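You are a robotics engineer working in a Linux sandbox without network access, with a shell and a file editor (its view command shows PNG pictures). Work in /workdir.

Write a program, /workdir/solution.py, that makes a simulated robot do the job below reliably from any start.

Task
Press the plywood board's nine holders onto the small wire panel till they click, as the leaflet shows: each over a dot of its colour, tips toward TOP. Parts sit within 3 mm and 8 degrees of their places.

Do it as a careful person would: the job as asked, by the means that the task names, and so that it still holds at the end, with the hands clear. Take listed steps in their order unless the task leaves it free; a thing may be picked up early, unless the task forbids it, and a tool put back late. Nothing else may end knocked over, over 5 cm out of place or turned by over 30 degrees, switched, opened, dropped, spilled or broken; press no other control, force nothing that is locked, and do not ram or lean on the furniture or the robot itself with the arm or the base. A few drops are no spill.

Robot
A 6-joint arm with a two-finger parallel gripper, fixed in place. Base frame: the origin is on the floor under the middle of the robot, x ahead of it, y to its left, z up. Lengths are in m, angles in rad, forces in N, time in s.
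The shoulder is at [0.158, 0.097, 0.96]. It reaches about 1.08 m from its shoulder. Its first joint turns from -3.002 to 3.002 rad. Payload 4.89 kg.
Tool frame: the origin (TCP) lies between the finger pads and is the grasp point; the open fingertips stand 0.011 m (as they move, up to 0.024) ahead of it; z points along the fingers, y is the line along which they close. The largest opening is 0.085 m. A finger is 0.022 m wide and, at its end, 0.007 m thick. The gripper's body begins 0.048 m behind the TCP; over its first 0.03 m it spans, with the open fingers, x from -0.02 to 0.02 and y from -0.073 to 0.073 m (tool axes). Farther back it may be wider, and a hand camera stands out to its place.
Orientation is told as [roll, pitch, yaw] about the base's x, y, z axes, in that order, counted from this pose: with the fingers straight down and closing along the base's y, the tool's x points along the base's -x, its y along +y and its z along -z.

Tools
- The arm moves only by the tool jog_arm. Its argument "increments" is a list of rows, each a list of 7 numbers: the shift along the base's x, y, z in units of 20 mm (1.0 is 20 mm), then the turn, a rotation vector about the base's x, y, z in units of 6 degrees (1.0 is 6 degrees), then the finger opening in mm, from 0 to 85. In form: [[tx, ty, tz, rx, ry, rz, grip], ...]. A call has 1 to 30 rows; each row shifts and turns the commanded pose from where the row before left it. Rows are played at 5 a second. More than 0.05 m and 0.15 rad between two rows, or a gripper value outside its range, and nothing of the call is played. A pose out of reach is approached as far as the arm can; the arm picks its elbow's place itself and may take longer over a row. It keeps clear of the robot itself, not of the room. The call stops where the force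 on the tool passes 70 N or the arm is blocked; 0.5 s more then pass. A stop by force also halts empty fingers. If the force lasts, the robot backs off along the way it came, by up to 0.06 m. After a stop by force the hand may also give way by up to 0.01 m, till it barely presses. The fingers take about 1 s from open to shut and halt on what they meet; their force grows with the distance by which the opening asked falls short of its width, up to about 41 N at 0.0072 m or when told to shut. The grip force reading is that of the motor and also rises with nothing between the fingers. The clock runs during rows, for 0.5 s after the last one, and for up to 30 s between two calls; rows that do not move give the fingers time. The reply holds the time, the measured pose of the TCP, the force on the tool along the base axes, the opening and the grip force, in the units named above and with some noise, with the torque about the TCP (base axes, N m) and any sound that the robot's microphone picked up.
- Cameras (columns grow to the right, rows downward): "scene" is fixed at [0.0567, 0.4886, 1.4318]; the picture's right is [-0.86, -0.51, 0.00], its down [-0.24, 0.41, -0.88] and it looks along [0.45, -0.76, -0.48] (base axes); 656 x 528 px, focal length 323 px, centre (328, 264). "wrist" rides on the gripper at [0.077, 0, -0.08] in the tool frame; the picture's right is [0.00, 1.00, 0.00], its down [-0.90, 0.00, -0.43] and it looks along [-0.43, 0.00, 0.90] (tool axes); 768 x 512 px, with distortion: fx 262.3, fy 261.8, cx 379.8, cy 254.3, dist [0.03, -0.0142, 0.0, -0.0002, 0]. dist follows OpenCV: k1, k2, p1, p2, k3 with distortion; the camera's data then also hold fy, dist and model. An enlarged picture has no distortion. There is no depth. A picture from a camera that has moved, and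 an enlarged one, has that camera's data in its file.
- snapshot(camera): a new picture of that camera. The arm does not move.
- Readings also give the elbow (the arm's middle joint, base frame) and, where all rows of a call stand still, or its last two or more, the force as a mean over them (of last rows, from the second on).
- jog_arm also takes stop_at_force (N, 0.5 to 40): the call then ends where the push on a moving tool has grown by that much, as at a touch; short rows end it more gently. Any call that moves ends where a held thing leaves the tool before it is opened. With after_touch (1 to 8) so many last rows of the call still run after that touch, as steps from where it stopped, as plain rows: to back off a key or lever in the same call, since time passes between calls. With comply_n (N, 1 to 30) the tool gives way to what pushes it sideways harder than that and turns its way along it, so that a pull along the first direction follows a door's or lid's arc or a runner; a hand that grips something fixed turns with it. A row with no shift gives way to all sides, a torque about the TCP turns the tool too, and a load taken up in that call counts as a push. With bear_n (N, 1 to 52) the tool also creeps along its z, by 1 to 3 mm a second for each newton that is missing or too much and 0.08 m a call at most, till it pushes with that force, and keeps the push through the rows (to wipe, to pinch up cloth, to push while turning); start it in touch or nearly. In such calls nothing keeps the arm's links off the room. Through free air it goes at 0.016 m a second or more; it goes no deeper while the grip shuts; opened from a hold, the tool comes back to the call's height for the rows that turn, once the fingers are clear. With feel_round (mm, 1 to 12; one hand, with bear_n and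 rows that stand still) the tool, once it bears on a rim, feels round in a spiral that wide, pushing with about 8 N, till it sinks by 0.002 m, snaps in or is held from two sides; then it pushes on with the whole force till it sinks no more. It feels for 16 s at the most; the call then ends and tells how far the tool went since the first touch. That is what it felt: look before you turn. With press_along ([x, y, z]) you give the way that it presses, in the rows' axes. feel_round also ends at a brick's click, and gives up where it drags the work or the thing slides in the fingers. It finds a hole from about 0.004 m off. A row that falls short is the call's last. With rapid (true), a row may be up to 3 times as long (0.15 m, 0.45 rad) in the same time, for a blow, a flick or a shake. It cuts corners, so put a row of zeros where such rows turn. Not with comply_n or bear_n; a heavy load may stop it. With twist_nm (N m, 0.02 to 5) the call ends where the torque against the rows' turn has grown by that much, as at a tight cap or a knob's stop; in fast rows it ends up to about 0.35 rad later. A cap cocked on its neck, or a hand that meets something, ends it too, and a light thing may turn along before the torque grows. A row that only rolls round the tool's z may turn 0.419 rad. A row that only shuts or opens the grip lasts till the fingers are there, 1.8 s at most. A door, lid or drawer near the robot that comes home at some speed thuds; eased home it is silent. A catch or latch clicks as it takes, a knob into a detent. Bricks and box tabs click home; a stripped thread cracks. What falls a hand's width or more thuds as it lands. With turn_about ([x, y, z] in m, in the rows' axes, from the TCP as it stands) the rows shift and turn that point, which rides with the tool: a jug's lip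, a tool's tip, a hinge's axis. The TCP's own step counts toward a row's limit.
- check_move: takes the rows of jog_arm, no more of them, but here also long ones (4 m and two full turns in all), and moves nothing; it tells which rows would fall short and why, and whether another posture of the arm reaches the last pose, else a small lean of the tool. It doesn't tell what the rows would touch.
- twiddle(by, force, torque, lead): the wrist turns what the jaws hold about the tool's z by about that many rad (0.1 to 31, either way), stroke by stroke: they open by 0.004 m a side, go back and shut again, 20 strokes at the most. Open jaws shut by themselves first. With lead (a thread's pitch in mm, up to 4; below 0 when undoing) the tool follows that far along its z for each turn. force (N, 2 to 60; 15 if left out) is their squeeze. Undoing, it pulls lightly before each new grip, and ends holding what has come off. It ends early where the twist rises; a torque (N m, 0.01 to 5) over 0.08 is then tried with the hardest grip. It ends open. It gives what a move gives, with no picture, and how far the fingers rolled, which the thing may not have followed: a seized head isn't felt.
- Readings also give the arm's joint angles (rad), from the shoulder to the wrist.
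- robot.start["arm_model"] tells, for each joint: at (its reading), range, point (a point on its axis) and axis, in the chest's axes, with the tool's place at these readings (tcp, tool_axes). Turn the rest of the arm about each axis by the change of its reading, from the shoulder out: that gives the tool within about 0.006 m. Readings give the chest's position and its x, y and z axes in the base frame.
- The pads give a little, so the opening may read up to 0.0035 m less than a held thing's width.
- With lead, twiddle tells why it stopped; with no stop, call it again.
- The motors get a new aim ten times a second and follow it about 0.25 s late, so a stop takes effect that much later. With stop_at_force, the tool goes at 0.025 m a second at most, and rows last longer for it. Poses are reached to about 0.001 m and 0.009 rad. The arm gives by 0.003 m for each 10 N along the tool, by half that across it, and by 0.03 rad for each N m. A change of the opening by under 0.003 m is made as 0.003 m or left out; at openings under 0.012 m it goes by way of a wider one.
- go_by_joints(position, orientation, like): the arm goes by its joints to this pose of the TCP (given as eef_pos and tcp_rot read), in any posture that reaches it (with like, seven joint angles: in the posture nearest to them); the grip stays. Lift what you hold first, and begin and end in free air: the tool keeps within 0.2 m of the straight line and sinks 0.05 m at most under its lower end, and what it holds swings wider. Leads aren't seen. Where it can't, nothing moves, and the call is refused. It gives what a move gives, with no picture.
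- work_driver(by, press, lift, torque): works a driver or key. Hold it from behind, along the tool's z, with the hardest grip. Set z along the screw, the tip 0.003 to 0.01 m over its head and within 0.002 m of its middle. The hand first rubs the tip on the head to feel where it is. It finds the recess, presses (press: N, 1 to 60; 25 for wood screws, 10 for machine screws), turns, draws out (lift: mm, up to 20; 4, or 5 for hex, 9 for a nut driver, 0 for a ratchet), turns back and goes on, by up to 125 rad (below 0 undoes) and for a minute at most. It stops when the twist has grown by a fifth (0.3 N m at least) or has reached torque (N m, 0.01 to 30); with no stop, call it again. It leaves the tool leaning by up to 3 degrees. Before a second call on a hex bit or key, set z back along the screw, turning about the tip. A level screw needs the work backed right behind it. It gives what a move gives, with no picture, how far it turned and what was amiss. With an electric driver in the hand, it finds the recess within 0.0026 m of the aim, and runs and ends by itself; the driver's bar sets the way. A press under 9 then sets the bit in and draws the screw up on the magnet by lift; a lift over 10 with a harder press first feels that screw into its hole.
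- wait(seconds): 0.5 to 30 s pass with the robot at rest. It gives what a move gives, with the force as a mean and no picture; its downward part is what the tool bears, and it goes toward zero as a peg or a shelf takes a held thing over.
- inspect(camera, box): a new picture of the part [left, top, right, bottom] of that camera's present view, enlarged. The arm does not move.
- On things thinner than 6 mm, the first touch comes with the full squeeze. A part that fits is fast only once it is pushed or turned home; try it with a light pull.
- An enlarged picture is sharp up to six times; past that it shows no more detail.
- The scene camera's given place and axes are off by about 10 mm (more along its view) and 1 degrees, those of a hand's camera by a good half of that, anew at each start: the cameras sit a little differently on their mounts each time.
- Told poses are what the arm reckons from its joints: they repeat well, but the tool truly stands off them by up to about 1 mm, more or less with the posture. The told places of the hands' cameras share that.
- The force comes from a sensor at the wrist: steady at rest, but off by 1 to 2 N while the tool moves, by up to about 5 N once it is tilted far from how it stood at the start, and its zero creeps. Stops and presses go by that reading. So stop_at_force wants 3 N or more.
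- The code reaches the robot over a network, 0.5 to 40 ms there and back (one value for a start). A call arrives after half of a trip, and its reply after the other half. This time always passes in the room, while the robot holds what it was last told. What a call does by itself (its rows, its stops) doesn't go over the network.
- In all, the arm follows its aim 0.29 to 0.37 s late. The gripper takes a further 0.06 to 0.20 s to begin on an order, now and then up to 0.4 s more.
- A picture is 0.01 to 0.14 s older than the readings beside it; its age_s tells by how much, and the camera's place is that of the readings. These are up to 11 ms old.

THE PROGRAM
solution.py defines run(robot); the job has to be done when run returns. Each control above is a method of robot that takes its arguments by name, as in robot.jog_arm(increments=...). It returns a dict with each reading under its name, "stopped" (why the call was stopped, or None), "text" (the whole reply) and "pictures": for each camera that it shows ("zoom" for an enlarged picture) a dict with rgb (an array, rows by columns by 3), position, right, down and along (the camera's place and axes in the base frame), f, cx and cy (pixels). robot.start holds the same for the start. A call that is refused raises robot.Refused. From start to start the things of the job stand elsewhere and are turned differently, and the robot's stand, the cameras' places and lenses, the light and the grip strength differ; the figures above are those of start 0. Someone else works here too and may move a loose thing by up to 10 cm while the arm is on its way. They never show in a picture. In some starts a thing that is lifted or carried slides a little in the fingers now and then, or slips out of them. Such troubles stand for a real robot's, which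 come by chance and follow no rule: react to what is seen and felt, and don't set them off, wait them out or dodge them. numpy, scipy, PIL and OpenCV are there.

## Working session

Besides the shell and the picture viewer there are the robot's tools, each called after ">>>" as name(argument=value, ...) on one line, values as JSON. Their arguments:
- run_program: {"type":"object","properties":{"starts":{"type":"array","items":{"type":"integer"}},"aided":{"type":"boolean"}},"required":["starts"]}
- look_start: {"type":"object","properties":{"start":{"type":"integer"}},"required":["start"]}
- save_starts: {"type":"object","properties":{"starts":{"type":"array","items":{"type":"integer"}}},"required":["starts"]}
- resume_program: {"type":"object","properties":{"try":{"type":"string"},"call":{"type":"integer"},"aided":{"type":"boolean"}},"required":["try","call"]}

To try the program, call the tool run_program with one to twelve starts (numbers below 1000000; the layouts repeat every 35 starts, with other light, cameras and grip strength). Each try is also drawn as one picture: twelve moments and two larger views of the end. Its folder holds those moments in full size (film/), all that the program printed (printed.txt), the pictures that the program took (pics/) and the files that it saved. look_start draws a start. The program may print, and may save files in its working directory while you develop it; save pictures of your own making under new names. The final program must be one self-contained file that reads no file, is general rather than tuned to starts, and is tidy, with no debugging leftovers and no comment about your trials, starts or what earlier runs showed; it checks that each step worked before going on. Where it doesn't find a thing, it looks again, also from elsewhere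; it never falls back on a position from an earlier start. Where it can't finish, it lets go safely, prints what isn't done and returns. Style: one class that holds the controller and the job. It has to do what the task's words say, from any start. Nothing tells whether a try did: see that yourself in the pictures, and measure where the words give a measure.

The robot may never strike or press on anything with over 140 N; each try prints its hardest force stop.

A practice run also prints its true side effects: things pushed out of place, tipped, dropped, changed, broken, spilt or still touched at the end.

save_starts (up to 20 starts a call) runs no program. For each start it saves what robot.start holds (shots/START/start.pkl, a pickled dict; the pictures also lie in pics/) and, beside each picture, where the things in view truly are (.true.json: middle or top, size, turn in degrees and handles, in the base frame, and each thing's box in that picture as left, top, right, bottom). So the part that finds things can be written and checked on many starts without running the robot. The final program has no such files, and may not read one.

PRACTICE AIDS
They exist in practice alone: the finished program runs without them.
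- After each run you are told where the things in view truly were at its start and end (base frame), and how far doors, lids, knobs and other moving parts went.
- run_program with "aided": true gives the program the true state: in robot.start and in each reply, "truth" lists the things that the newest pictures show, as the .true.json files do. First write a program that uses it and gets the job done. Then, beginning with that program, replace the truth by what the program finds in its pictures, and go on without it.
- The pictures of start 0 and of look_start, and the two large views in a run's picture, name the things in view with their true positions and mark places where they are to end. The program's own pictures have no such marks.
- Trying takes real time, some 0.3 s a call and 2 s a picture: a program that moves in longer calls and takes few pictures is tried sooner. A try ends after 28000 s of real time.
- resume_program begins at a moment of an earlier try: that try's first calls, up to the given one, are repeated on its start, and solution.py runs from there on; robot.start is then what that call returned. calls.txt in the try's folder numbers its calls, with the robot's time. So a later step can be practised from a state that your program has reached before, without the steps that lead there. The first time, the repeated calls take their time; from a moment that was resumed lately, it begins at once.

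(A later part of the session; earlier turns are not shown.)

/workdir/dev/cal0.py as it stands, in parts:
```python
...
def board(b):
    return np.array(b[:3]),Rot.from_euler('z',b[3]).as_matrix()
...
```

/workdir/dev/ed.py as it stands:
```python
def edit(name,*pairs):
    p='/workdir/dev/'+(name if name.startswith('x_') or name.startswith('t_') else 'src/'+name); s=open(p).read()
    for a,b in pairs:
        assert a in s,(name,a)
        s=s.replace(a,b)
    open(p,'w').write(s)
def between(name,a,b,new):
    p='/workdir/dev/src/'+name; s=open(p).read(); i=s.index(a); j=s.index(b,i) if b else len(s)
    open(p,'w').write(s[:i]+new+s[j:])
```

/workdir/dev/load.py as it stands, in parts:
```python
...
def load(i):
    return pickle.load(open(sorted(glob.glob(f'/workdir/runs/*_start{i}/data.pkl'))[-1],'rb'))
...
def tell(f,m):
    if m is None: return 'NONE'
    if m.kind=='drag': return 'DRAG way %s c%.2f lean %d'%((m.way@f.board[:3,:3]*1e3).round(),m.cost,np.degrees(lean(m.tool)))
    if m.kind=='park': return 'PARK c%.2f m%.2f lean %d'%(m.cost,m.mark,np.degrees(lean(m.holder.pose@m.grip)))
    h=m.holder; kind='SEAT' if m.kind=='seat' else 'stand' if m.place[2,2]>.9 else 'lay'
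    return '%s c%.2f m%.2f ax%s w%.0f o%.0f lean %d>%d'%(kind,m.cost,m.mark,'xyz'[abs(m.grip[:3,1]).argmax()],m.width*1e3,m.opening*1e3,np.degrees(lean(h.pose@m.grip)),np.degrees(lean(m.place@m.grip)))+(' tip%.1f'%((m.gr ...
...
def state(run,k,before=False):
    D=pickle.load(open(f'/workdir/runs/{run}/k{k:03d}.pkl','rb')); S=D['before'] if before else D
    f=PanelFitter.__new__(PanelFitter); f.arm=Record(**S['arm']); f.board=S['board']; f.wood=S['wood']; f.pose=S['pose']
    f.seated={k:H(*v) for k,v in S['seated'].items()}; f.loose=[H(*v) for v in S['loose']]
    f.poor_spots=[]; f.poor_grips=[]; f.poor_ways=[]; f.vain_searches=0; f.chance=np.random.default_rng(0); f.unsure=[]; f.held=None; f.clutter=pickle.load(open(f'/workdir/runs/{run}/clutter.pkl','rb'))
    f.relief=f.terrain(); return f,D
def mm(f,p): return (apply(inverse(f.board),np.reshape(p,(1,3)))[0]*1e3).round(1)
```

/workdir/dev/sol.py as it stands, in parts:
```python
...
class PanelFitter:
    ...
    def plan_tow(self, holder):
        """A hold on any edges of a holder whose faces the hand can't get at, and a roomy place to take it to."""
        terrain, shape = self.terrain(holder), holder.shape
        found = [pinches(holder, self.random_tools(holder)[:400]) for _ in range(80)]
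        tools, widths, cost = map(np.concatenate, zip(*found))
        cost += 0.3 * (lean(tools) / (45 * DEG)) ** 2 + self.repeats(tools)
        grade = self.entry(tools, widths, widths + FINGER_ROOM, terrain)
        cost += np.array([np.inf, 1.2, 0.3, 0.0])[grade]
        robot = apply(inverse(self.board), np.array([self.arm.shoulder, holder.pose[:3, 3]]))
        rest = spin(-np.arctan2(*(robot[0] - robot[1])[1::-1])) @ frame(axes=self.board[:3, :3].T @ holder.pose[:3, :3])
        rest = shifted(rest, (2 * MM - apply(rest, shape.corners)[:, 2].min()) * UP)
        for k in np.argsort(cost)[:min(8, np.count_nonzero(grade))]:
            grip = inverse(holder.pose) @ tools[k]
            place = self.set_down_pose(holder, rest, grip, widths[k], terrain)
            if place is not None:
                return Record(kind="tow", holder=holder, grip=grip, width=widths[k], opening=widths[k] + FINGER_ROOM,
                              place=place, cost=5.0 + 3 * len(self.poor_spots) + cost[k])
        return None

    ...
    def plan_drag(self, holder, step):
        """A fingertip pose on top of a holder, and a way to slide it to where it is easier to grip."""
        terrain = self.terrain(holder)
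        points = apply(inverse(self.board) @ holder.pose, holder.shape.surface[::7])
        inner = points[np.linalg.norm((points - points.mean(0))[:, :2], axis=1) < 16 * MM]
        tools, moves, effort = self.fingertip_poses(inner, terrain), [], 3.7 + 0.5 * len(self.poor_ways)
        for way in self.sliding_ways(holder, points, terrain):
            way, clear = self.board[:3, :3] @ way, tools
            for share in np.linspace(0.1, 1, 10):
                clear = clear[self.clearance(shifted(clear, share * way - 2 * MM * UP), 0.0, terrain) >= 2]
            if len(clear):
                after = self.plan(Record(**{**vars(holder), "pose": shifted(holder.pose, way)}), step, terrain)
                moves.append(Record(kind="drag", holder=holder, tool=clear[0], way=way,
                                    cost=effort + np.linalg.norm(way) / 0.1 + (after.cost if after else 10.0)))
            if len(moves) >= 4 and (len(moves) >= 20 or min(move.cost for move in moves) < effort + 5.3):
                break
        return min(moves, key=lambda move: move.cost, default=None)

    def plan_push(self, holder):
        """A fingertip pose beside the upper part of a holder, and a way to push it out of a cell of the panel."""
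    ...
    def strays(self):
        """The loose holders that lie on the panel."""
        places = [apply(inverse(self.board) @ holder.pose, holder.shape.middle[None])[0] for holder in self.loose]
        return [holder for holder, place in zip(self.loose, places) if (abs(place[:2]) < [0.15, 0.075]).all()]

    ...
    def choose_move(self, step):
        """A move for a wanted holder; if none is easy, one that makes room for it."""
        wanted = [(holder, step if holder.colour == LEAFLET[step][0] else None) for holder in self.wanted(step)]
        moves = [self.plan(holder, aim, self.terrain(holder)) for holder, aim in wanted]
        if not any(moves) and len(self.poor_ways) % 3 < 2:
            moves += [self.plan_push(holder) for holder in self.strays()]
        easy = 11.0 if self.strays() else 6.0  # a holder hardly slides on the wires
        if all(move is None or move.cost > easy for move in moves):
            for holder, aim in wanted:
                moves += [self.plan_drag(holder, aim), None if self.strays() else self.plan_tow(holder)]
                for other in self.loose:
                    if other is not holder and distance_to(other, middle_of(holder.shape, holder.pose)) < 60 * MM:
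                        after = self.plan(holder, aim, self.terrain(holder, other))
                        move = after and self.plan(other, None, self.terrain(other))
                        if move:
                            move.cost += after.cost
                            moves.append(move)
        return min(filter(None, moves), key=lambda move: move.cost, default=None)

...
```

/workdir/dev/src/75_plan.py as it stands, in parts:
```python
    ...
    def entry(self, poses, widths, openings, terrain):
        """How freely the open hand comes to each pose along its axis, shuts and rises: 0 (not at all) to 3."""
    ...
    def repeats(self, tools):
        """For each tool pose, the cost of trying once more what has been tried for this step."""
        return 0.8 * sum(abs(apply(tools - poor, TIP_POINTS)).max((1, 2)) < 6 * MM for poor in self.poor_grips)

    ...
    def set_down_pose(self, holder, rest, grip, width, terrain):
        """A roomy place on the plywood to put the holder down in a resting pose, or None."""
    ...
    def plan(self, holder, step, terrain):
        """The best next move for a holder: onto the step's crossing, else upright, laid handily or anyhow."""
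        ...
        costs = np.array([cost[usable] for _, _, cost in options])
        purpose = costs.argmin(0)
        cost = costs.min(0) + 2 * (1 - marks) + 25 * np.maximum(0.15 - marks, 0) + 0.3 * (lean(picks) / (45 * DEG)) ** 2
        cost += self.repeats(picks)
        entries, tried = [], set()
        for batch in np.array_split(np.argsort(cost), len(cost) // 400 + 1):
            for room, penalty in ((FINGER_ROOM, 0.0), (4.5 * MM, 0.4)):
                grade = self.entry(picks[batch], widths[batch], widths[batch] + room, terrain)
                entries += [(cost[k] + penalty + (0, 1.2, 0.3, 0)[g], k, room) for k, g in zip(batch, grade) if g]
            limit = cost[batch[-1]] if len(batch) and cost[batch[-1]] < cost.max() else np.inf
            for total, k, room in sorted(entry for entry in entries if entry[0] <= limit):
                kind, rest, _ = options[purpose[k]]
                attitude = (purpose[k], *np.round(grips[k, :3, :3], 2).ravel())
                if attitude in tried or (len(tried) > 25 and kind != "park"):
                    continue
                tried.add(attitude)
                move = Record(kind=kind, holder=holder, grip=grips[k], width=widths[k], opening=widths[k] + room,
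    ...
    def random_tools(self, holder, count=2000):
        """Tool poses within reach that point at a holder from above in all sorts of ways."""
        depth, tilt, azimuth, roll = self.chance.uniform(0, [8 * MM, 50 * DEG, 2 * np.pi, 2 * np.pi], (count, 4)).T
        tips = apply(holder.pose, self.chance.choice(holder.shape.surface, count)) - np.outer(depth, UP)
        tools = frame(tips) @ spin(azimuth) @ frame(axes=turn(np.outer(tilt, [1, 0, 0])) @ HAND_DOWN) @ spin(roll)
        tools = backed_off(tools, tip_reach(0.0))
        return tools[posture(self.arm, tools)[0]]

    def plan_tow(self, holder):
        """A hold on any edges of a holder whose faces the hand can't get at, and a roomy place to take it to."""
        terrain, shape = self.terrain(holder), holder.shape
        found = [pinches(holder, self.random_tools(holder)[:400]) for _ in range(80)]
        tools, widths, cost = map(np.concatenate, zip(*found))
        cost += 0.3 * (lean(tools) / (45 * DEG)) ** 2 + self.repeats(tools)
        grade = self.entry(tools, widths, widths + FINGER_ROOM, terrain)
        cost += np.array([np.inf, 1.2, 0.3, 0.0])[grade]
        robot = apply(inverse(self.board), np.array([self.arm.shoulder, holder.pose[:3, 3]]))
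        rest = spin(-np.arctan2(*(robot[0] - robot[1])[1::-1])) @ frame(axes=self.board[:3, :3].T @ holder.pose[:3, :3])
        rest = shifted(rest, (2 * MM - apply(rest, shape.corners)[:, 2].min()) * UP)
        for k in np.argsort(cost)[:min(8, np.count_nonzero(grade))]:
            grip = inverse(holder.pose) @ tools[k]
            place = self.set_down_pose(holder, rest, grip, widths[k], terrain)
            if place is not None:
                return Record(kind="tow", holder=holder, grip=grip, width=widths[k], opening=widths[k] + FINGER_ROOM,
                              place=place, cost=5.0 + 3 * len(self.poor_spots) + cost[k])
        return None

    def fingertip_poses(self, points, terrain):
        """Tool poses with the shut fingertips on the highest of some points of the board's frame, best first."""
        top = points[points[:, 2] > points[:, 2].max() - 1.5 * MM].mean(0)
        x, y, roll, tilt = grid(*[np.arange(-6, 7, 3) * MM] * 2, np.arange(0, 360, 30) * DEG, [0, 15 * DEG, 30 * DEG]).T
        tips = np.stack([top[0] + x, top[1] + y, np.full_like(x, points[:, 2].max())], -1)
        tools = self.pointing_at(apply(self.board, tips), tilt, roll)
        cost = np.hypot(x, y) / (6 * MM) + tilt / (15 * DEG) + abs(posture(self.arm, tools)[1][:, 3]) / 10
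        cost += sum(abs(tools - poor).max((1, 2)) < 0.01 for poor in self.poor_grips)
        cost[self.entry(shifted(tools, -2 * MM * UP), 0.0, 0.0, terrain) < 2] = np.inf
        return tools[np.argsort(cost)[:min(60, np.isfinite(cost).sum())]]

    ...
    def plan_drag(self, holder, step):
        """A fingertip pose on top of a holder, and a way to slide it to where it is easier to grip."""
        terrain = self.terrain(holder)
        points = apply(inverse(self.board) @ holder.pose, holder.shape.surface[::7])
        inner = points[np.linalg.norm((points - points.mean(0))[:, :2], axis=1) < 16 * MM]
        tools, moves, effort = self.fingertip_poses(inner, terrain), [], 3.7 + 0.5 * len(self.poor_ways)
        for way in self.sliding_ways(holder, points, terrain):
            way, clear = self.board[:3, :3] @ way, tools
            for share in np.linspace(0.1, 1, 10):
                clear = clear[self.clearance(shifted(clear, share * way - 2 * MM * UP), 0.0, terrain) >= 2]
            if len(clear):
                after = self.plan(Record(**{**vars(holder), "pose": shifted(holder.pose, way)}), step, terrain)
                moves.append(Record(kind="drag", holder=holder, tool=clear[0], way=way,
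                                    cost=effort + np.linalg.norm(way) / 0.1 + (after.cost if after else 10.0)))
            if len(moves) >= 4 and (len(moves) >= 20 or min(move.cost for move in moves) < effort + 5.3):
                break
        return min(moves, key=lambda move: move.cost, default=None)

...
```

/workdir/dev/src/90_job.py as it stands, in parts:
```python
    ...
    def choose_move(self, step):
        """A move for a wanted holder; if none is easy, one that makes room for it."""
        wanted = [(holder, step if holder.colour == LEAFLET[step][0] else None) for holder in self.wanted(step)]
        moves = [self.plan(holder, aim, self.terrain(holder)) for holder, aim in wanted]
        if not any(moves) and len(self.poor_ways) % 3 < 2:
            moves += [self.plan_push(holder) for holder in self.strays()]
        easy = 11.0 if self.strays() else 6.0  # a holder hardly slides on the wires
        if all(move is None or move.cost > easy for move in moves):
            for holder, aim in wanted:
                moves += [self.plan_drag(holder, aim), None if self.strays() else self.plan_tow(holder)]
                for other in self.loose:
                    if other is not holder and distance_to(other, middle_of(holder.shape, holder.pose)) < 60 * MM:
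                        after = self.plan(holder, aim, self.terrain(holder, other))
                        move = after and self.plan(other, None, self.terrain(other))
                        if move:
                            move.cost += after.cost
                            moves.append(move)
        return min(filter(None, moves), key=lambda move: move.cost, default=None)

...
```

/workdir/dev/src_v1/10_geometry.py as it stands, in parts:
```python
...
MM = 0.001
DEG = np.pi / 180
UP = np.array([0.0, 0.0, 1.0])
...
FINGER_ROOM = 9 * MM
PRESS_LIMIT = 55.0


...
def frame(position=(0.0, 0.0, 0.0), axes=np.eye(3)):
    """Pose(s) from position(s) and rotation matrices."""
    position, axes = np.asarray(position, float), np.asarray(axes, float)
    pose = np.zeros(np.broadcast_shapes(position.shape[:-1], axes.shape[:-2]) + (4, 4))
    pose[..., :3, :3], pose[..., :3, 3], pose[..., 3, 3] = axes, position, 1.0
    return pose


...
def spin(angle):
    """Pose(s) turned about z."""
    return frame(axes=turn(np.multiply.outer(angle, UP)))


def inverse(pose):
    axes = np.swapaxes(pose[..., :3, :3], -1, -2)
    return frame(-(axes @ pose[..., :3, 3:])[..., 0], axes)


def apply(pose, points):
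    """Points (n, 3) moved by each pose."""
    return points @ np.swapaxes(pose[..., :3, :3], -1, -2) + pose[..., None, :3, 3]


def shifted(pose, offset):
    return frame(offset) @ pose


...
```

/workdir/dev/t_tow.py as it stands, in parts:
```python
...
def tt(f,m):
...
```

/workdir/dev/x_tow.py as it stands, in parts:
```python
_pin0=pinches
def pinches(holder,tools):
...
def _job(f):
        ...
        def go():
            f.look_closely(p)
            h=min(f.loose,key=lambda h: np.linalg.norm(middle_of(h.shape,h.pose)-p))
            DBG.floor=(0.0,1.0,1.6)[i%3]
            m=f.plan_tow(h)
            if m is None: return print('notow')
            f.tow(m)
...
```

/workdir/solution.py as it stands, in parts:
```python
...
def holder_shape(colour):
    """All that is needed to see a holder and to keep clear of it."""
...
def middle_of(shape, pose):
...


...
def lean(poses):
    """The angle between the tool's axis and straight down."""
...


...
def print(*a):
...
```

>>> run_program(starts=[30,31,3,8], aided=true)

```text
start 30: the program ran to its end; ended at 587 s after 386 calls; force stops 0; side effects: none; picture: runs/041_start30/film.png
truly, at the start (base frame, m): caliper sleeve middle [0.925, 0.182, 0.878], turned 133.0 degrees; pliers fork middle [0.794, -0.303, 0.879], turned 24.0 degrees; long clip hook middle [0.859, 0.18, 0.877], turned 36.0 degrees; long clip hook middle [0.967, -0.306, 0.875], turned 9.0 degrees; pen loop middle [0.783, -0.266, 0.878], turned 53.0 degrees; pen loop middle [0.828, 0.231, 0.878], turned -37.0 degrees; short clip hook middle [0.745, 0.107, 0.869], turned -77.0 degrees; short clip hook middle [0.913, -0.194, 0.878], turned -179.0 degrees; short clip hook middle [0.862, -0.281, 0.878],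 turned 115.0 degrees; small wire panel middle [0.851, -0.02, 0.879], turned -90.0 degrees; tool panel project board middle [0.855, -0.02, 0.876], turned -90.0 degrees
truly, at the end (base frame, m): caliper sleeve middle [0.896, 0.172, 0.878], turned 112.0 degrees; pliers fork middle [0.794, -0.281, 0.877], turned 14.0 degrees; long clip hook middle [0.834, 0.18, 0.877], turned 37.0 degrees; long clip hook middle [0.909, -0.263, 0.877], turned -126.0 degrees; pen loop middle [0.835, -0.22, 0.878], turned 56.0 degrees; pen loop middle [0.836, 0.241, 0.878], turned -36.0 degrees; short clip hook middle [0.895, 0.24, 0.878], turned -71.0 degrees; short clip hook middle [0.884, -0.211, 0.878], turned 178.0 degrees; short clip hook middle [0.843, -0.281, 0.878], turned 102.0 degrees; small wire panel middle [0.851, -0.02, 0.879], turned -90.0 degrees; printed peg middle [1.02, 0.105, 0.875], turned -90.0 degrees; thick printed peg middle [1.005, 0.055, 0.875], turned -90.0 degrees; tool panel project board middle [0.855, -0.02, 0.876], turned -90.0 degrees; index card middle [1.03, 0.235, 0.861], turned -94.0 degrees; printed hook middle [1.031, -0.016, 0.864], turned -140.0 degrees; printed hook middle [1.101, 0.071, 0.864], turned -65.0 degrees
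truly, parts that move: bench scale tare button slides from 0 (shut) to 2 (open) mm: -0 at the start, -0 to -0 on the way, -0 at the end; print bed slides from -32 (shut) to 32 (open) mm: -0 at the start, -0 to -0 on the way, -0 at the end
seated 0 real 660 calls 386 rss 377 bluT bluT greT whiT whiT greT whiT oraT blaT

start 31: the program ran to its end; ended at 625 s after 380 calls; force stops 0; side effects: none; picture: runs/041_start31/film.png
truly, at the start (base frame, m): caliper sleeve middle [0.78, 0.194, 0.878], turned -89.0 degrees; pliers fork middle [0.817, -0.292, 0.873], turned -22.0 degrees; long clip hook middle [0.783, 0.096, 0.878], turned -25.0 degrees; long clip hook middle [0.698, -0.296, 0.877], turned -11.0 degrees; pen loop middle [0.762, -0.287, 0.878], turned 79.0 degrees; pen loop middle [0.693, 0.183, 0.878], turned 166.0 degrees; short clip hook middle [0.702, 0.11, 0.878], turned -1.0 degrees; short clip hook middle [0.65, -0.27, 0.885], turned -90.0 degrees; short clip hook middle [0.69, -0.249, 0.878], turned 46.0 degrees; small wire panel middle [0.701, -0.07, 0.879], turned -90.0 degrees
truly, at the end (base frame, m): caliper sleeve middle [0.753, 0.2, 0.878], turned -103.0 degrees; pliers fork middle [0.769, -0.261, 0.877], turned -16.0 degrees; long clip hook middle [0.745, 0.149, 0.877], turned -44.0 degrees; pen loop middle [0.684, 0.171, 0.878], turned 167.0 degrees; short clip hook middle [0.685, 0.121, 0.878], turned 0.0 degrees; index card middle [0.88, 0.185, 0.861], turned -94.0 degrees; printed peg middle [0.87, 0.055, 0.875], turned -90.0 degrees; printed base plate middle [0.985, 0.165, 0.866], turned -86.0 degrees; index card middle [0.885, 0.335, 0.861], turned -87.0 degrees; thick printed peg middle [0.855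, 0.005, 0.875], turned -90.0 degrees; printed hook middle [0.951, 0.021, 0.864], turned -65.0 degrees; index card middle [0.99, 0.33, 0.861], turned -97.0 degrees; printed hook middle [0.881, -0.066, 0.864], turned -140.0 degrees; filament scrap middle [1.078, 0.249, 0.861], turned -110.0 degrees; small wire panel middle [0.701, -0.07, 0.879], turned -90.0 degrees; tool panel project board middle [0.705, -0.07, 0.876], turned -90.0 degrees
truly, parts that move: bench scale tare button slides from 0 (shut) to 2 (open) mm: -0 at the start, -0 to -0 on the way, -0 at the end
seated 0 real 700 calls 380 rss 374 bluT bluT whiT greT greT oraT whiT whiT blaT

start 3: the program ran to its end; ended at 588 s after 383 calls; force stops 0; side effects: none; picture: runs/041_start3/film.png
truly, at the start (base frame, m): caliper sleeve middle [0.794, 0.278, 0.878], turned 114.0 degrees; pliers fork middle [0.857, -0.17, 0.891], turned -90.0 degrees; long clip hook middle [0.871, 0.215, 0.877], turned -103.0 degrees; long clip hook middle [0.782, -0.17, 0.877], turned 174.0 degrees; pen loop middle [0.801, -0.248, 0.878], turned -101.0 degrees; pen loop middle [0.689, 0.219, 0.874], turned 57.0 degrees; short clip hook middle [0.837, 0.3, 0.878], turned 85.0 degrees; short clip hook middle [0.695, 0.14, 0.869], turned -81.0 degrees; short clip hook middle [0.854, -0.251, 0.878], turned -30.0 degrees
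truly, at the end (base frame, m): caliper sleeve middle [0.785, 0.299, 0.878], turned 115.0 degrees; pliers fork middle [0.856, -0.18, 0.891], turned -93.0 degrees; long clip hook middle [0.833, 0.23, 0.877], turned -104.0 degrees; long clip hook middle [0.796, -0.18, 0.877], turned 172.0 degrees; pen loop middle [0.785, -0.24, 0.878], turned -103.0 degrees; pen loop middle [0.77, 0.227, 0.878], turned 57.0 degrees; short clip hook middle [0.845, 0.3, 0.878], turned 82.0 degrees; short clip hook middle [0.734, 0.28, 0.878], turned -77.0 degrees; short clip hook middle [0.855, -0.239, 0.878], turned -30.0 degrees; index card middle [0.98, 0.285, 0.861], turned -94.0 degrees; index card middle [0.985, 0.435, 0.861], turned -87.0 degrees; thick printed peg middle [0.955, 0.105, 0.875], turned -90.0 degrees; small wire panel middle [0.801, 0.03, 0.879], turned -90.0 degrees; tool panel project board middle [0.805, 0.03, 0.876], turned -90.0 degrees; printed base plate middle [1.085, 0.265, 0.866], turned -86.0 degrees; index card middle [1.09, 0.43, 0.861], turned -97.0 degrees
truly, parts that move: bench scale tare button slides from 0 (shut) to 2 (open) mm: -0 at the start, -0 to -0 on the way, -0 at the end; print bed slides from -32 (shut) to 32 (open) mm: -0 at the start, -0 to -0 on the way, -0 at the end
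seated 0 real 640 calls 383 rss 374 bluT bluT whiT greT oraT whiT greT whiT blaT

start 8: the program ran to its end; ended at 600 s after 384 calls; force stops 0; side effects: none; picture: runs/041_start8/film.png
truly, at the start (base frame, m): caliper sleeve middle [0.809, 0.4, 0.869], turned -174.0 degrees; pliers fork middle [0.727, -0.102, 0.877], turned -178.0 degrees; long clip hook middle [0.794, 0.271, 0.877], turned 162.0 degrees; long clip hook middle [0.761, -0.199, 0.878], turned -76.0 degrees; pen loop middle [0.847, -0.119, 0.878], turned 171.0 degrees; pen loop middle [0.843, 0.296, 0.878], turned 71.0 degrees; short clip hook middle [0.692, 0.042, 0.869], turned -90.0 degrees; short clip hook middle [0.81, -0.104, 0.878], turned 32.0 degrees; short clip hook middle [0.694, 0.001, 0.869], turned -93.0 degrees; small wire panel middle [0.801, 0.08, 0.879], turned -90.0 degrees; tool panel project board middle [0.805, 0.08, 0.876], turned -90.0 degrees
truly, at the end (base frame, m): caliper sleeve middle [0.765, 0.352, 0.878], turned -175.0 degrees; pliers fork middle [0.822, -0.191, 0.877], turned -180.0 degrees; long clip hook middle [0.785, 0.279, 0.877], turned 165.0 degrees; long clip hook middle [0.779, -0.169, 0.877], turned -87.0 degrees; pen loop middle [0.843, -0.13, 0.878], turned 170.0 degrees; pen loop middle [0.825, 0.32, 0.878], turned 71.0 degrees; short clip hook middle [0.873, -0.18, 0.878], turned -107.0 degrees; short clip hook middle [0.78, -0.11, 0.878], turned 37.0 degrees; short clip hook middle [0.855, 0.28, 0.878], turned -72.0 degrees; printed peg middle [0.97, 0.205, 0.875], turned -90.0 degrees; thick printed peg middle [0.955, 0.155, 0.875], turned -90.0 degrees; small wire panel middle [0.801, 0.08, 0.879], turned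 -90.0 degrees; tool panel project board middle [0.805, 0.08, 0.876], turned -90.0 degrees; index card middle [0.98, 0.335, 0.861], turned -94.0 degrees; printed hook middle [0.981, 0.084, 0.864], turned -140.0 degrees; printed hook middle [1.051, 0.171, 0.864], turned -65.0 degrees
truly, parts that move: bench scale tare button slides from 0 (shut) to 2 (open) mm: -0 at the start, -0 to -0 on the way, -0 at the end
seated 0 real 649 calls 384 rss 395 bluT whiT ! is no longer where it was@120 bluT greT greT oraT blaT whiT whiT
```

```bash
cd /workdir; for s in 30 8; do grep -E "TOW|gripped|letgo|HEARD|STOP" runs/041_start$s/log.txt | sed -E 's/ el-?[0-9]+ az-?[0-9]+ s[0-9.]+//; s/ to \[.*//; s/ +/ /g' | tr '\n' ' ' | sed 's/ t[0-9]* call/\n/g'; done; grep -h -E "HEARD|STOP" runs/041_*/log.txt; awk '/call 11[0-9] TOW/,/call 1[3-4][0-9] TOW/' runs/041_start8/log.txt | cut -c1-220
```

```text
 71 TOW blue[-251 -23 8] c5.20 w19.1 lean 4 closing[1. 0.02 0.02]  gripped gap 19.6 [0.2 0.5 0.7]  letgo gap 19.6 [ 0. -0.3 1.2] 
 106 TOW blue[246 -67 8] c6.01 w34.4 lean 5 closing[-0.32 0.04 -0.95]  gripped gap 34.5 [-0.2 0.3 0.3]  letgo gap 34.5 [0.1 0.6 0.9] 
 143 TOW green[286 118 4] c7.16 w25.8 lean 18 closing[ 0.39 -0.83 -0.4 ]  gripped gap 23.7 [1.9 0.3 3.6]  letgo gap 18.4 [2.2 0.2 1.3] 
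 179 TOW white[261 12 8] c5.25 w35.2 lean 4 closing[ 0.04 -0.17 -0.98]  gripped gap 32.9 [0.3 0.4 0.9]  letgo gap 32.9 [0.7 0.2 1.1] 
 214 TOW white[174 63 9] c6.01 w33.1 lean 3 closing[ 0. -0.01 -1. ]  gripped gap 32.9 [0.1 0. 0.8]  letgo gap 32.9 [0.7 0. 0.7] 
 249 TOW green[-201 8 7] c6.61 w18.1 lean 1 closing[0.02 1. 0.01]  gripped gap 17.9 [0.7 0.7 0.9]  letgo gap 17.9 [0. 0.4 0.8] 
 284 TOW white[-127 -106 -1] c5.62 w34.6 lean 3 closing[-0.07 -0.1 -0.99]  gripped gap 33.1 [-0.2 -0.4 3. ]  letgo gap 33.1 [-0.1 0. 0.5] 
 321 TOW orange[284 -56 9] c6.00 w30.6 lean 0 closing[-0.97 -0.01 -0.25]  gripped gap 28.8 [0.2 0.3 1. ]  letgo gap 28.8 [0.3 0.5 0.8] 
 358 TOW black[-202 74 8] c6.60 w26.4 lean 0 closing[-0.94 0.01 -0.35]  gripped gap 21.2 [-2.7 1.3 0.6]  letgo gap 17.9 [-0.2 0.6 0.4] 
 80 TOW blue[-216 42 8] c5.21 w34.1 lean 0 closing[-0.15 -0. 0.99]  gripped gap 34.0 [-0.2 0.1 0.6]  letgo gap 34.0 [-0.8 -0.1 0.4] 
 116 TOW white[183 10 8] c6.00 w22.7 lean 1 closing[0.02 0.79 0.61] 
 138 TOW blue[198 48 8] c6.60 w19.1 lean 4 closing[ 0.94 0.03 -0.33]  gripped gap 18.5 [0.1 0. 0.7]  letgo gap 18.5 [0.4 1.1 1. ] 
 174 TOW green[-192 -7 7] c5.42 w22.8 lean 4 closing[-0.03 -0.66 -0.75]  gripped gap 22.9 [-0.1 0.3 0.1]  letgo gap 22.6 [-0.9 -0.1 1.8] 
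 210 TOW green[279 -37 8] c6.00 w20.0 lean 1 closing[-0. -0.98 0.18]  gripped gap 18.1 [-0.6 0. 0.3]  letgo gap 18.1 [ 0.3 -0.5 1.2] 
 245 TOW orange[181 -72 7] c6.60 w28.5 lean 4 closing[0.78 0.04 0.62]  gripped gap 28.5 [-0.2 -0.1 0.6]  letgo gap 28.5 [-0.8 1.1 1.4] 
 282 TOW black[-320 8 -1] c5.18 w24.1 lean 0 closing[-1. 0.01 0.01]  gripped gap 24.1 [0. 0.2 0.8]  letgo gap 24.1 [ 0.2 -0.2 2.5] 
 317 TOW white[ 39 -107 0] c6.62 w20.3 lean 19 closing[-0.33 -0.09 -0.94]  gripped gap 16.3 [-1.2 0.1 0.3]  letgo gap 16.3 [-0.6 -0.4 1.6] 
 354 TOW white[ 80 -105 0] c6.67 w34.7 lean 1 closing[ 0.02 -0.19 0.98]  gripped gap 34.4 [ 0.1 -0.2 1.7]  letgo gap 34.4 [-0.2 0. 1.5]  t163 call 116 TOW white[183  10   8] el0 az121 s1.75 c6.00 w22.7 lean 1 closing[0.02 0.79 0.61] to [218.2 -30.3  11. ]
   sight#1 free x1 sup 0.08 d [ 1.  -1.2  0.5] [0.1 0.  0.3] gap 31.8 
!! Setback: the short clip hook is no longer where it was
  look#5 call 129 [183.  10.   8.] 3 views: white[189 -20   8] el0 az126 s1.79 | blue[199  48   8] el0 az171 s1.78
     true: pen lo[199  48   9] t90 | short [190 -19   9] t90
  look#6 call 138 [199.  48.   8.] 3 views: white[189 -20   8] el0 az126 s1.79 | blue[198  48   8] el0 az170 s1.81
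     true: pen lo[199  48   9] t90
 t192 call 138 TOW blue[198  48   8] el0 az170 s1.81 c6.60 w19.1 lean 4 closing[ 0.94  0.03 -0.33] to [226.3  41.5  11. ]
```

```bash
cd /workdir; python3 - <<'E'
import sys; sys.path.insert(0,'dev')
from ed import *
between('75_plan.py','    def plan_tow(self, holder):','    def fingertip_poses','''    def cost_from(self, pose, holder, step, terrain):
        """What the next move would cost if the holder lay at this pose."""
        move = self.plan(Record(**{**vars(holder), "pose": pose}), step, terrain)
        return move.cost if move else 10.0

    def plan_tow(self, holder, step):
        """A hold on any edges of a holder whose faces the hand can't get at, and a roomy place to take it to."""
        terrain = self.terrain(holder)
        found = [pinches(holder, self.random_tools(holder)[:400]) for _ in range(80)]
        tools, widths, cost = map(np.concatenate, zip(*found))
        grade = self.entry(tools, widths, widths + FINGER_ROOM, terrain)
        cost += 0.3 * (lean(tools) / (45 * DEG)) ** 2 + self.repeats(tools) + np.take(GRADE_COSTS, grade)
        lying = inverse(self.board) @ holder.pose
        to_robot = (self.arm.shoulder - holder.pose[:3, 3]) @ self.board[:3, :3]
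        rest = spin(-np.arctan2(to_robot[1], to_robot[0])) @ frame(axes=lying[:3, :3])
        rest = shifted(rest, (2 * MM - apply(rest, holder.shape.corners)[:, 2].min()) * UP)
        for k in np.argsort(cost)[:min(8, np.count_nonzero(grade))]:
            grip = inverse(holder.pose) @ tools[k]
            place = self.set_down_pose(holder, rest, grip, widths[k], terrain)
            if place is not None:
                total = 1.5 + len(self.poor_spots) + cost[k] + self.cost_from(place, holder, step, terrain)
                return Record(kind="tow", holder=holder, grip=grip, width=widths[k], opening=widths[k] + FINGER_ROOM,
                              place=place, cost=total)
        return None

''')
edit('75_plan.py',('''                after = self.plan(Record(**{**vars(holder), "pose": shifted(holder.pose, way)}), step, terrain)
''','''                after = self.cost_from(shifted(holder.pose, way), holder, step, terrain)
'''),('(after.cost if after else 10.0)','after'),('(0, 1.2, 0.3, 0)[g]','GRADE_COSTS[g]'))
edit('10_geometry.py',('PRESS_LIMIT = 55.0\n','GRADE_COSTS = (np.inf, 1.2, 0.3, 0.0)  # by how much room the fingers have\nPRESS_LIMIT = 55.0\n'))
edit('90_job.py',('self.plan_tow(holder)','self.plan_tow(holder, aim)'))
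edit('x_tow.py',('plan_tow(h)','plan_tow(h,None)')); edit('t_tow.py',('plan_tow(h)','plan_tow(h,None)'))
E
python3 dev/build.py; cp dev/final_v1.py solution.py; cat dev/x_slip.py
cat > dev/t_strays.py <<'E'
from t_tow import *
seen=[]; n=0
for p in sorted(glob.glob('/workdir/runs/0[12][0-9]_*/k*.pkl')):
    run=p.split('/')[-2]; k=int(p[-7:-4])
    if int(run[:3])<16: continue
    try: D=pickle.load(open(p,'rb'))
    except Exception: continue
    new=[]
    for i,(c,pose) in enumerate(D['loose']):
        m=apply(inverse(D['board'])@pose,holder_shape(c).middle[None])[0]
        if (abs(m[:2])<[.15,.075]).all() and not any(r==run and c==cc and np.linalg.norm(m-mm_)<.008 for r,cc,mm_ in seen): seen.append((run,c,m)); new.append(i)
    if not new: continue
    try: f,D=state(run,k)
    except Exception: continue
    for i in new:
        h=f.loose[i]; m=f.plan(h,None,f.terrain(h)); n+=1
        if m is None or m.cost>8:
            print(run,k,h.colour,mm(f,middle_of(h.shape,h.pose)),'el%d'%np.degrees(np.arcsin(h.pose[2,2])),tell(f,m)[:18],'|',tt(f,f.plan_tow(h,None))[:62],flush=True)
print(n)
E
cd dev; export OMP_NUM_THREADS=1 PYTHONPATH=.:$PYTHONPATH; python3 t_tow.py | cut -c1-100; timeout 550 python3 t_strays.py
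```

```text
DBG.dropped={}; DBG.rng=None
def _ga(s,n):
    g=getattr(s.r,n)
    def w(*a,**k):
        DBG.calls+=1; f=DBG.f
        if n=='jog_arm' and f is not None and f.held and not DBG.dropped.get(DBG.step) and len(k['increments'])>3 and 'stop_at_force' not in k:
            if DBG.rng is None: DBG.rng=np.random.default_rng(int(abs(f.board[0,3]*1e6))%1000)
            rows=k['increments']; P=middle_of(f.held.shape,f.pose@f.held.in_hand)+np.cumsum(np.array(rows)[:,:3]*.02,0)
            Q=apply(inverse(f.board),P); ok=np.flatnonzero((abs(Q[:,0])<.15)&(abs(Q[:,1])<.075)&(Q[:,2]>.035)&(Q[:,2]<.11))
            if len(ok) and np.linalg.norm(P[-1]-P[0])>.04:
                j=min(27,DBG.rng.choice(ok)); DBG.dropped[DBG.step]=1; L('DROP',f.held.colour,(Q[j]*1e3).round())
                g(increments=rows[:j+1]+[[0,0,0,0,0,0,min(85,f.gap*1e3+14)]]*2); r=g(increments=[[0]*7]*2); DBG.calls+=1
                r['stopped']='it left the tool (test)'; return r
        return g(*a,**k)
    return w
_Count.__getattr__=_ga
040_start30 10 [281.  144.9  -1.9] TOW c4.86 w21.6 lean 21 closing(holder)[ 0.28 -0.95  0.14] closin
040_start30 14 [271.8 148.3  -1.1] TOW c4.73 w21.4 lean 19 closing(holder)[-0.32  0.93  0.17] closin
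040_start30 17 [274.1 151.7  -1.3] TOW c5.22 w26.4 lean 19 closing(holder)[ 0.45 -0.63 -0.63] closin
040_start30 25 [279.  151.5   0.4] TOW c6.11 w22.5 lean 22 closing(holder)[0.91 0.36 0.19] closing(b
040_start30 30 [283.2 150.9   0.3] TOW c6.12 w21.3 lean 21 closing(holder)[ 0.43  0.17 -0.89] closin
040_start31 6 [201.3 124.    2.5] TOW c11.60 w52.1 lean 5 closing(holder)[-0.4  -0.18 -0.9 ] closing
040_start31 10 [202.4 125.    3.2] TOW c8.61 w52.5 lean 0 closing(holder)[0.41 0.3  0.86] closing(bo
040_start31 16 [197.5 134.1   2.4] TOW c9.45 w52.2 lean 3 closing(holder)[0.5  0.26 0.83] closing(bo
016_start17 22 blue [-21.3 -18.1  14.9] el11 NONE | TOW c6.51 w34.8 lean 0 closing(holder)[-0.09  0.2   0.98] clos
019_start11 38 blue [-19.3  19.2  11.5] el-13 NONE | TOW c6.46 w23.3 lean 3 closing(holder)[-0.85  0.21 -0.49] clos
019_start8 41 blue [-91.1  19.6  12.1] el16 NONE | TOW c5.85 w18.9 lean 7 closing(holder)[ 0.9  -0.14 -0.41] clos
019_start8 46 blue [-99.8  13.9   9.1] el0 lay c8.23 m0.09 ax | NONE
020_start15 25 blue [89.7 17.9 11.2] el-12 NONE | NONE
020_start6 32 blue [-66.  20.  15.] el31 NONE | NONE
020_start6 59 white [ 11.1 -58.  -12.7] el48 NONE | NONE
020_start6 70 blue [-56.7  18.3  12.8] el18 NONE | NONE
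020_start6 74 blue [-48.2  19.7   9.3] el2 NONE | NONE
020_start9 26 blue [-121.8  -20.2   12.6] el8 lay c8.84 m0.10 ax | TOW c6.11 w20.5 lean 0 closing(holder)[ 0.95 -0.3   0.06] clos
020_start9 53 white [-84.5 -19.2  11.4] el13 NONE | NONE
020_start9 57 white [-92.  -16.3  10.9] el9 NONE | NONE
020_start9 63 white [-99.9 -15.2   8.6] el0 NONE | TOW c7.64 w23.2 lean 20 closing(holder)[ 0.23 -0.73 -0.65] clo
024_start6 0 blue [-66.   20.   15.5] el31 NONE | NONE
106
```

```bash
cd /workdir; python3 - <<'E'
import sys; sys.path.insert(0,'dev')
from ed import *
between('75_plan.py','    def cost_from(','    def plan_tow','')
edit('75_plan.py',('''                after = self.cost_from(shifted(holder.pose, way), holder, step, terrain)
''','''                after = self.plan(Record(**{**vars(holder), "pose": shifted(holder.pose, way)}), step, terrain)
'''),('/ 0.1 + after))','/ 0.1 + (after.cost if after else 10.0)))'),('plan_tow(self, holder, step)','plan_tow(self, holder)'),
('''                total = 1.5 + len(self.poor_spots) + cost[k] + self.cost_from(place, holder, step, terrain)
''',''),('place=place, cost=total)','place=place, cost=5.0 + 3 * len(self.poor_spots) + cost[k])'))
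edit('90_job.py',('''        if not any(moves) and len(self.poor_ways) % 3 < 2:
            moves += [self.plan_push(holder) for holder in self.strays()]
''',''),('''            for holder, aim in wanted:
                moves += [self.plan_drag(holder, aim), None if self.strays() else self.plan_tow(holder, aim)]
''','''            if len(self.poor_spots) < 3:
                moves += [self.plan_tow(holder) for holder, _ in wanted]
            if not any(moves) and len(self.poor_ways) % 3 < 2:
                moves += [self.plan_push(holder) for holder in self.strays()]
            for holder, aim in wanted:
                moves.append(self.plan_drag(holder, aim))
'''))
edit('x_tow.py',('plan_tow(h,None)','plan_tow(h)')); edit('t_tow.py',('plan_tow(h,None)','plan_tow(h)')); edit('t_strays.py',('plan_tow(h,None)','plan_tow(h)'))
E
python3 dev/build.py dev/x_debug.py dev/x_watch.py dev/x_quit.py; diff dev/final_v1.py dev/sol.py | grep -c '^[<>]'; cat > /tmp/c.py <<'E'
from t_tow import *
for run,k,step in (('026_start35',16,4),('040_start30',10,3),('040_start31',6,1),('019_start8',41,5),('020_start6',32,5)):
    f,D=state(run,k); t=time.time(); m=f.choose_move(step); print(run,m.kind,m.holder.colour,round(m.cost,2),round(time.time()-t,1))
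E
cd dev; export OMP_NUM_THREADS=1 PYTHONPATH=.:$PYTHONPATH; python3 /tmp/c.py
```

```text
93
026_start35 drag blue 9.25 10.3
040_start30 drag green 6.35 10.1
040_start31 tow orange 5.1 29.9
019_start8 tow blue 6.75 5.9
020_start6 push blue 3.87 9.8
```

>>> run_program(starts=[30,31,35,100], aided=true)

```text
start 30: the program ran to its end; ended at 1573 s after 887 calls; force stops 0; side effects: none; picture: runs/042_start30/film.png
truly, at the start (base frame, m): caliper sleeve middle [0.925, 0.182, 0.878], turned 133.0 degrees; pliers fork middle [0.794, -0.303, 0.879], turned 24.0 degrees; long clip hook middle [0.859, 0.18, 0.877], turned 36.0 degrees; long clip hook middle [0.967, -0.306, 0.875], turned 9.0 degrees; pen loop middle [0.783, -0.266, 0.878], turned 53.0 degrees; pen loop middle [0.828, 0.231, 0.878], turned -37.0 degrees; short clip hook middle [0.745, 0.107, 0.869], turned -77.0 degrees; short clip hook middle [0.913, -0.194, 0.878], turned -179.0 degrees; short clip hook middle [0.862, -0.281, 0.878], turned 115.0 degrees; small wire panel middle [0.851, -0.02, 0.879], turned -90.0 degrees; tool panel project board middle [0.855, -0.02, 0.876], turned -90.0 degrees
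truly, at the end (base frame, m): caliper sleeve middle [0.887, 0.09, 0.884], turned -90.0 degrees; pliers fork middle [0.887, 0.017, 0.894], turned -90.0 degrees; long clip hook middle [0.887, -0.056, 0.9], turned -90.0 degrees; long clip hook middle [0.887, -0.129, 0.9], turned -90.0 degrees; pen loop middle [0.851, -0.093, 0.889], turned 90.0 degrees; pen loop middle [0.851, 0.053, 0.889], turned -90.0 degrees; short clip hook middle [0.814, -0.129, 0.888], turned -90.0 degrees; short clip hook middle [0.814, -0.02, 0.888], turned -90.0 degrees; short clip hook middle [0.814, 0.09, 0.888], turned -90.0 degrees; small wire panel middle [0.851, -0.02, 0.879], turned -90.0 degrees; tool panel project board middle [0.855, -0.02, 0.876], turned -90.0 degrees; bench scale tare button middle [1.029, -0.255, 0.879], slid to -0.0 (shut 0.0, open 0.002); printed hook middle [1.031, -0.016, 0.864], turned -140.0 degrees; thick printed peg middle [1.005, 0.055, 0.875], turned -90.0 degrees; filament scrap middle [1.033, -0.328, 0.861], turned -60.0 degrees; printed peg middle [1.02, 0.105, 0.875], turned -90.0 degrees
truly, parts that move: bench scale tare button slides from 0 (shut) to 2 (open) mm: -0 at the start, -0 to -0 on the way, -0 at the end; print bed slides from -32 (shut) to 32 (open) mm: -0 at the start, -0 to -0 on the way, -0 at the end
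seated 9 real 1874 calls 887 rss 498 blal blau blaS oral orau oraS grel greu greS greD greT greu greS bluu bluS blul bluu bluS whiu whiS whil whiu whiS whil whiu whiS ! holders are pressed home.@887

start 31: the program ran to its end; ended at 1573 s after 895 calls; force stops 0; side effects: none; picture: runs/042_start31/film.png
truly, at the start (base frame, m): caliper sleeve middle [0.78, 0.194, 0.878], turned -89.0 degrees; pliers fork middle [0.817, -0.292, 0.873], turned -22.0 degrees; long clip hook middle [0.783, 0.096, 0.878], turned -25.0 degrees; long clip hook middle [0.698, -0.296, 0.877], turned -11.0 degrees; pen loop middle [0.762, -0.287, 0.878], turned 79.0 degrees; pen loop middle [0.693, 0.183, 0.878], turned 166.0 degrees; short clip hook middle [0.702, 0.11, 0.878], turned -1.0 degrees; short clip hook middle [0.65, -0.27, 0.885], turned -90.0 degrees; short clip hook middle [0.69, -0.249, 0.878], turned 46.0 degrees; small wire panel middle [0.701, -0.07, 0.879], turned -90.0 degrees
truly, at the end (base frame, m): caliper sleeve middle [0.737, 0.04, 0.884], turned -90.0 degrees; pliers fork middle [0.737, -0.033, 0.894], turned -90.0 degrees; long clip hook middle [0.737, -0.179, 0.9], turned -90.0 degrees; long clip hook middle [0.737, -0.106, 0.9], turned -90.0 degrees; pen loop middle [0.701, -0.143, 0.889], turned 90.0 degrees; pen loop middle [0.701, 0.003, 0.889], turned 90.0 degrees; short clip hook middle [0.664, -0.179, 0.888], turned -90.0 degrees; short clip hook middle [0.664, 0.04, 0.888], turned -90.0 degrees; short clip hook middle [0.664, -0.07, 0.888], turned -90.0 degrees; small wire panel middle [0.701, -0.07, 0.879], turned -90.0 degrees; tool panel project board middle [0.705, -0.07, 0.876], turned -90.0 degrees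; printed hook middle [0.881, -0.066, 0.864], turned -140.0 degrees; thick printed peg middle [0.855, 0.005, 0.875], turned -90.0 degrees; printed peg middle [0.87, 0.055, 0.875], turned -90.0 degrees; printed test cube middle [0.96, -0.085, 0.87], turned -75.0 degrees; bench scale middle [0.965, -0.25, 0.869], turned -90.0 degrees
truly, parts that move: bench scale tare button slides from 0 (shut) to 2 (open) mm: -0 at the start, -0 to -0 on the way, -0 at the end; print bed slides from -32 (shut) to 32 (open) mm: -0 at the start, -0 to -0 on the way, -0 at the end
seated 9 real 1889 calls 895 rss 492 blau blaS oraT oral orau oraS grel greu greS grel greu greS bluu bluS blul bluu bluS whiS whil !slip@657 whil whiu !slip@705 whiu whiS whil whiu whiS ! holders are pressed home.@895

start 35: the program ran to its end; ended at 1482 s after 850 calls; force stops 0; side effects: none; picture: runs/042_start35/film.png
truly, at the start (base frame, m): caliper sleeve middle [0.725, 0.212, 0.878], turned -104.0 degrees; pliers fork middle [0.638, -0.12, 0.872], turned 10.0 degrees; long clip hook middle [0.82, 0.208, 0.877], turned -120.0 degrees; long clip hook middle [0.688, -0.316, 0.873], turned -25.0 degrees; pen loop middle [0.76, -0.215, 0.878], turned 79.0 degrees; pen loop middle [0.867, 0.192, 0.869], turned 169.0 degrees; short clip hook middle [0.867, 0.157, 0.869], turned 91.0 degrees; short clip hook middle [0.867, -0.214, 0.869], turned 85.0 degrees; short clip hook middle [0.715, -0.282, 0.878], turned 116.0 degrees; small wire panel middle [0.751, -0.02, 0.879], turned -90.0 degrees; tool panel project board middle [0.755, -0.02, 0.876], turned -90.0 degrees; thick printed peg middle [0.905, 0.055, 0.875], turned -90.0 degrees; printed peg middle [0.92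, 0.105, 0.875], turned -90.0 degrees; printed hook middle [0.931, -0.016, 0.864], turned -140.0 degrees
truly, at the end (base frame, m): caliper sleeve middle [0.787, 0.09, 0.884], turned -90.0 degrees; pliers fork middle [0.787, 0.017, 0.894], turned -90.0 degrees; long clip hook middle [0.787, -0.129, 0.9], turned -90.0 degrees; long clip hook middle [0.787, -0.056, 0.9], turned -90.0 degrees; pen loop middle [0.751, 0.053, 0.889], turned -90.0 degrees; pen loop middle [0.751, -0.093, 0.889], turned 91.0 degrees; short clip hook middle [0.714, -0.02, 0.888], turned -90.0 degrees; short clip hook middle [0.714, -0.129, 0.888], turned -89.0 degrees; short clip hook middle [0.714, 0.09, 0.888], turned -90.0 degrees; small wire panel middle [0.751, -0.02, 0.879], turned -90.0 degrees; tool panel project board middle [0.755, -0.02, 0.876], turned -90.0 degrees; bench scale tare button middle [0.929, -0.255, 0.879], slid to -0.0 (shut 0.0, open 0.002); printed hook middle [0.931, -0.016, 0.864], turned -140.0 degrees; thick printed peg middle [0.905, 0.055, 0.875], turned -90.0 degrees; bench scale middle [1.015, -0.2, 0.869], turned -90.0 degrees; filament scrap middle [0.933, -0.328, 0.861], turned -60.0 degrees
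truly, parts that move: bench scale tare button slides from 0 (shut) to 2 (open) mm: -0 at the start, -0 to -0 on the way, -0 at the end; printer file button slides from 0 (shut) to 2 (open) mm: -0 at the start, -0 to -0 on the way, -0 at the end; printer heat button slides from 0 (shut) to 2 (open) mm: -0 at the start, -0 to -0 on the way, -0 at the end; print bed slides from -32 (shut) to 32 (open) mm: -0 at the start, -0 to -0 on the way, -0 at the end
seated 9 real 1741 calls 850 rss 483 blau blaS oral orau oraS greu greS grel greu greS blul bluu bluS bluD blul bluu bluS whiu whiS whil whiu whiS whil whiu whiS ! holders are pressed home.@850

start 100: the program ran to its end; ended at 1512 s after 877 calls; force stops 0; side effects: none; picture: runs/042_start100/film.png
truly, at the start (base frame, m): caliper sleeve middle [0.925, 0.181, 0.878], turned 133.0 degrees; pliers fork middle [0.794, -0.304, 0.879], turned 24.0 degrees; long clip hook middle [0.859, 0.18, 0.877], turned 36.0 degrees; long clip hook middle [0.967, -0.306, 0.875], turned 9.0 degrees; pen loop middle [0.783, -0.266, 0.878], turned 53.0 degrees; pen loop middle [0.828, 0.23, 0.878], turned -37.0 degrees; short clip hook middle [0.745, 0.107, 0.869], turned -77.0 degrees; short clip hook middle [0.913, -0.195, 0.878], turned -179.0 degrees; short clip hook middle [0.862, -0.281, 0.878], turned 115.0 degrees
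truly, at the end (base frame, m): caliper sleeve middle [0.887, 0.089, 0.884], turned -90.0 degrees; pliers fork middle [0.887, 0.016, 0.894], turned -90.0 degrees; long clip hook middle [0.887, -0.057, 0.9], turned -90.0 degrees; long clip hook middle [0.887, -0.13, 0.9], turned -90.0 degrees; pen loop middle [0.851, -0.093, 0.889], turned 90.0 degrees; pen loop middle [0.851, 0.053, 0.889], turned -89.0 degrees; short clip hook middle [0.814, -0.13, 0.888], turned -90.0 degrees; short clip hook middle [0.814, -0.02, 0.888], turned -90.0 degrees; short clip hook middle [0.814, 0.089, 0.888], turned -90.0 degrees; small wire panel middle [0.851, -0.02, 0.879], turned -90.0 degrees; tool panel project board middle [0.855, -0.02, 0.876], turned -90.0 degrees; printed hook middle [1.031, -0.016, 0.864], turned -140.0 degrees; bench scale tare button middle [1.029, -0.255, 0.879], slid to -0.0 (shut 0.0, open 0.002); thick printed peg middle [1.005, 0.055, 0.875], turned -90.0 degrees; printed peg middle [1.02, 0.105, 0.875], turned -90.0 degrees; filament scrap middle [1.033, -0.328, 0.861], turned -60.0 degrees
truly, parts that move: bench scale tare button slides from 0 (shut) to 2 (open) mm: -0 at the start, -0 to -0 on the way, -0 at the end; printer file button slides from 0 (shut) to 2 (open) mm: -0 at the start, -0 to -0 on the way, -0 at the end
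seated 9 real 1782 calls 877 rss 480 blal blau blaS oral orau oraS grel greu greS greT greu greS bluu bluS blul bluu bluS whiu whiS whil whiu whiS whil whiu whiS ! holders are pressed home.@877
```

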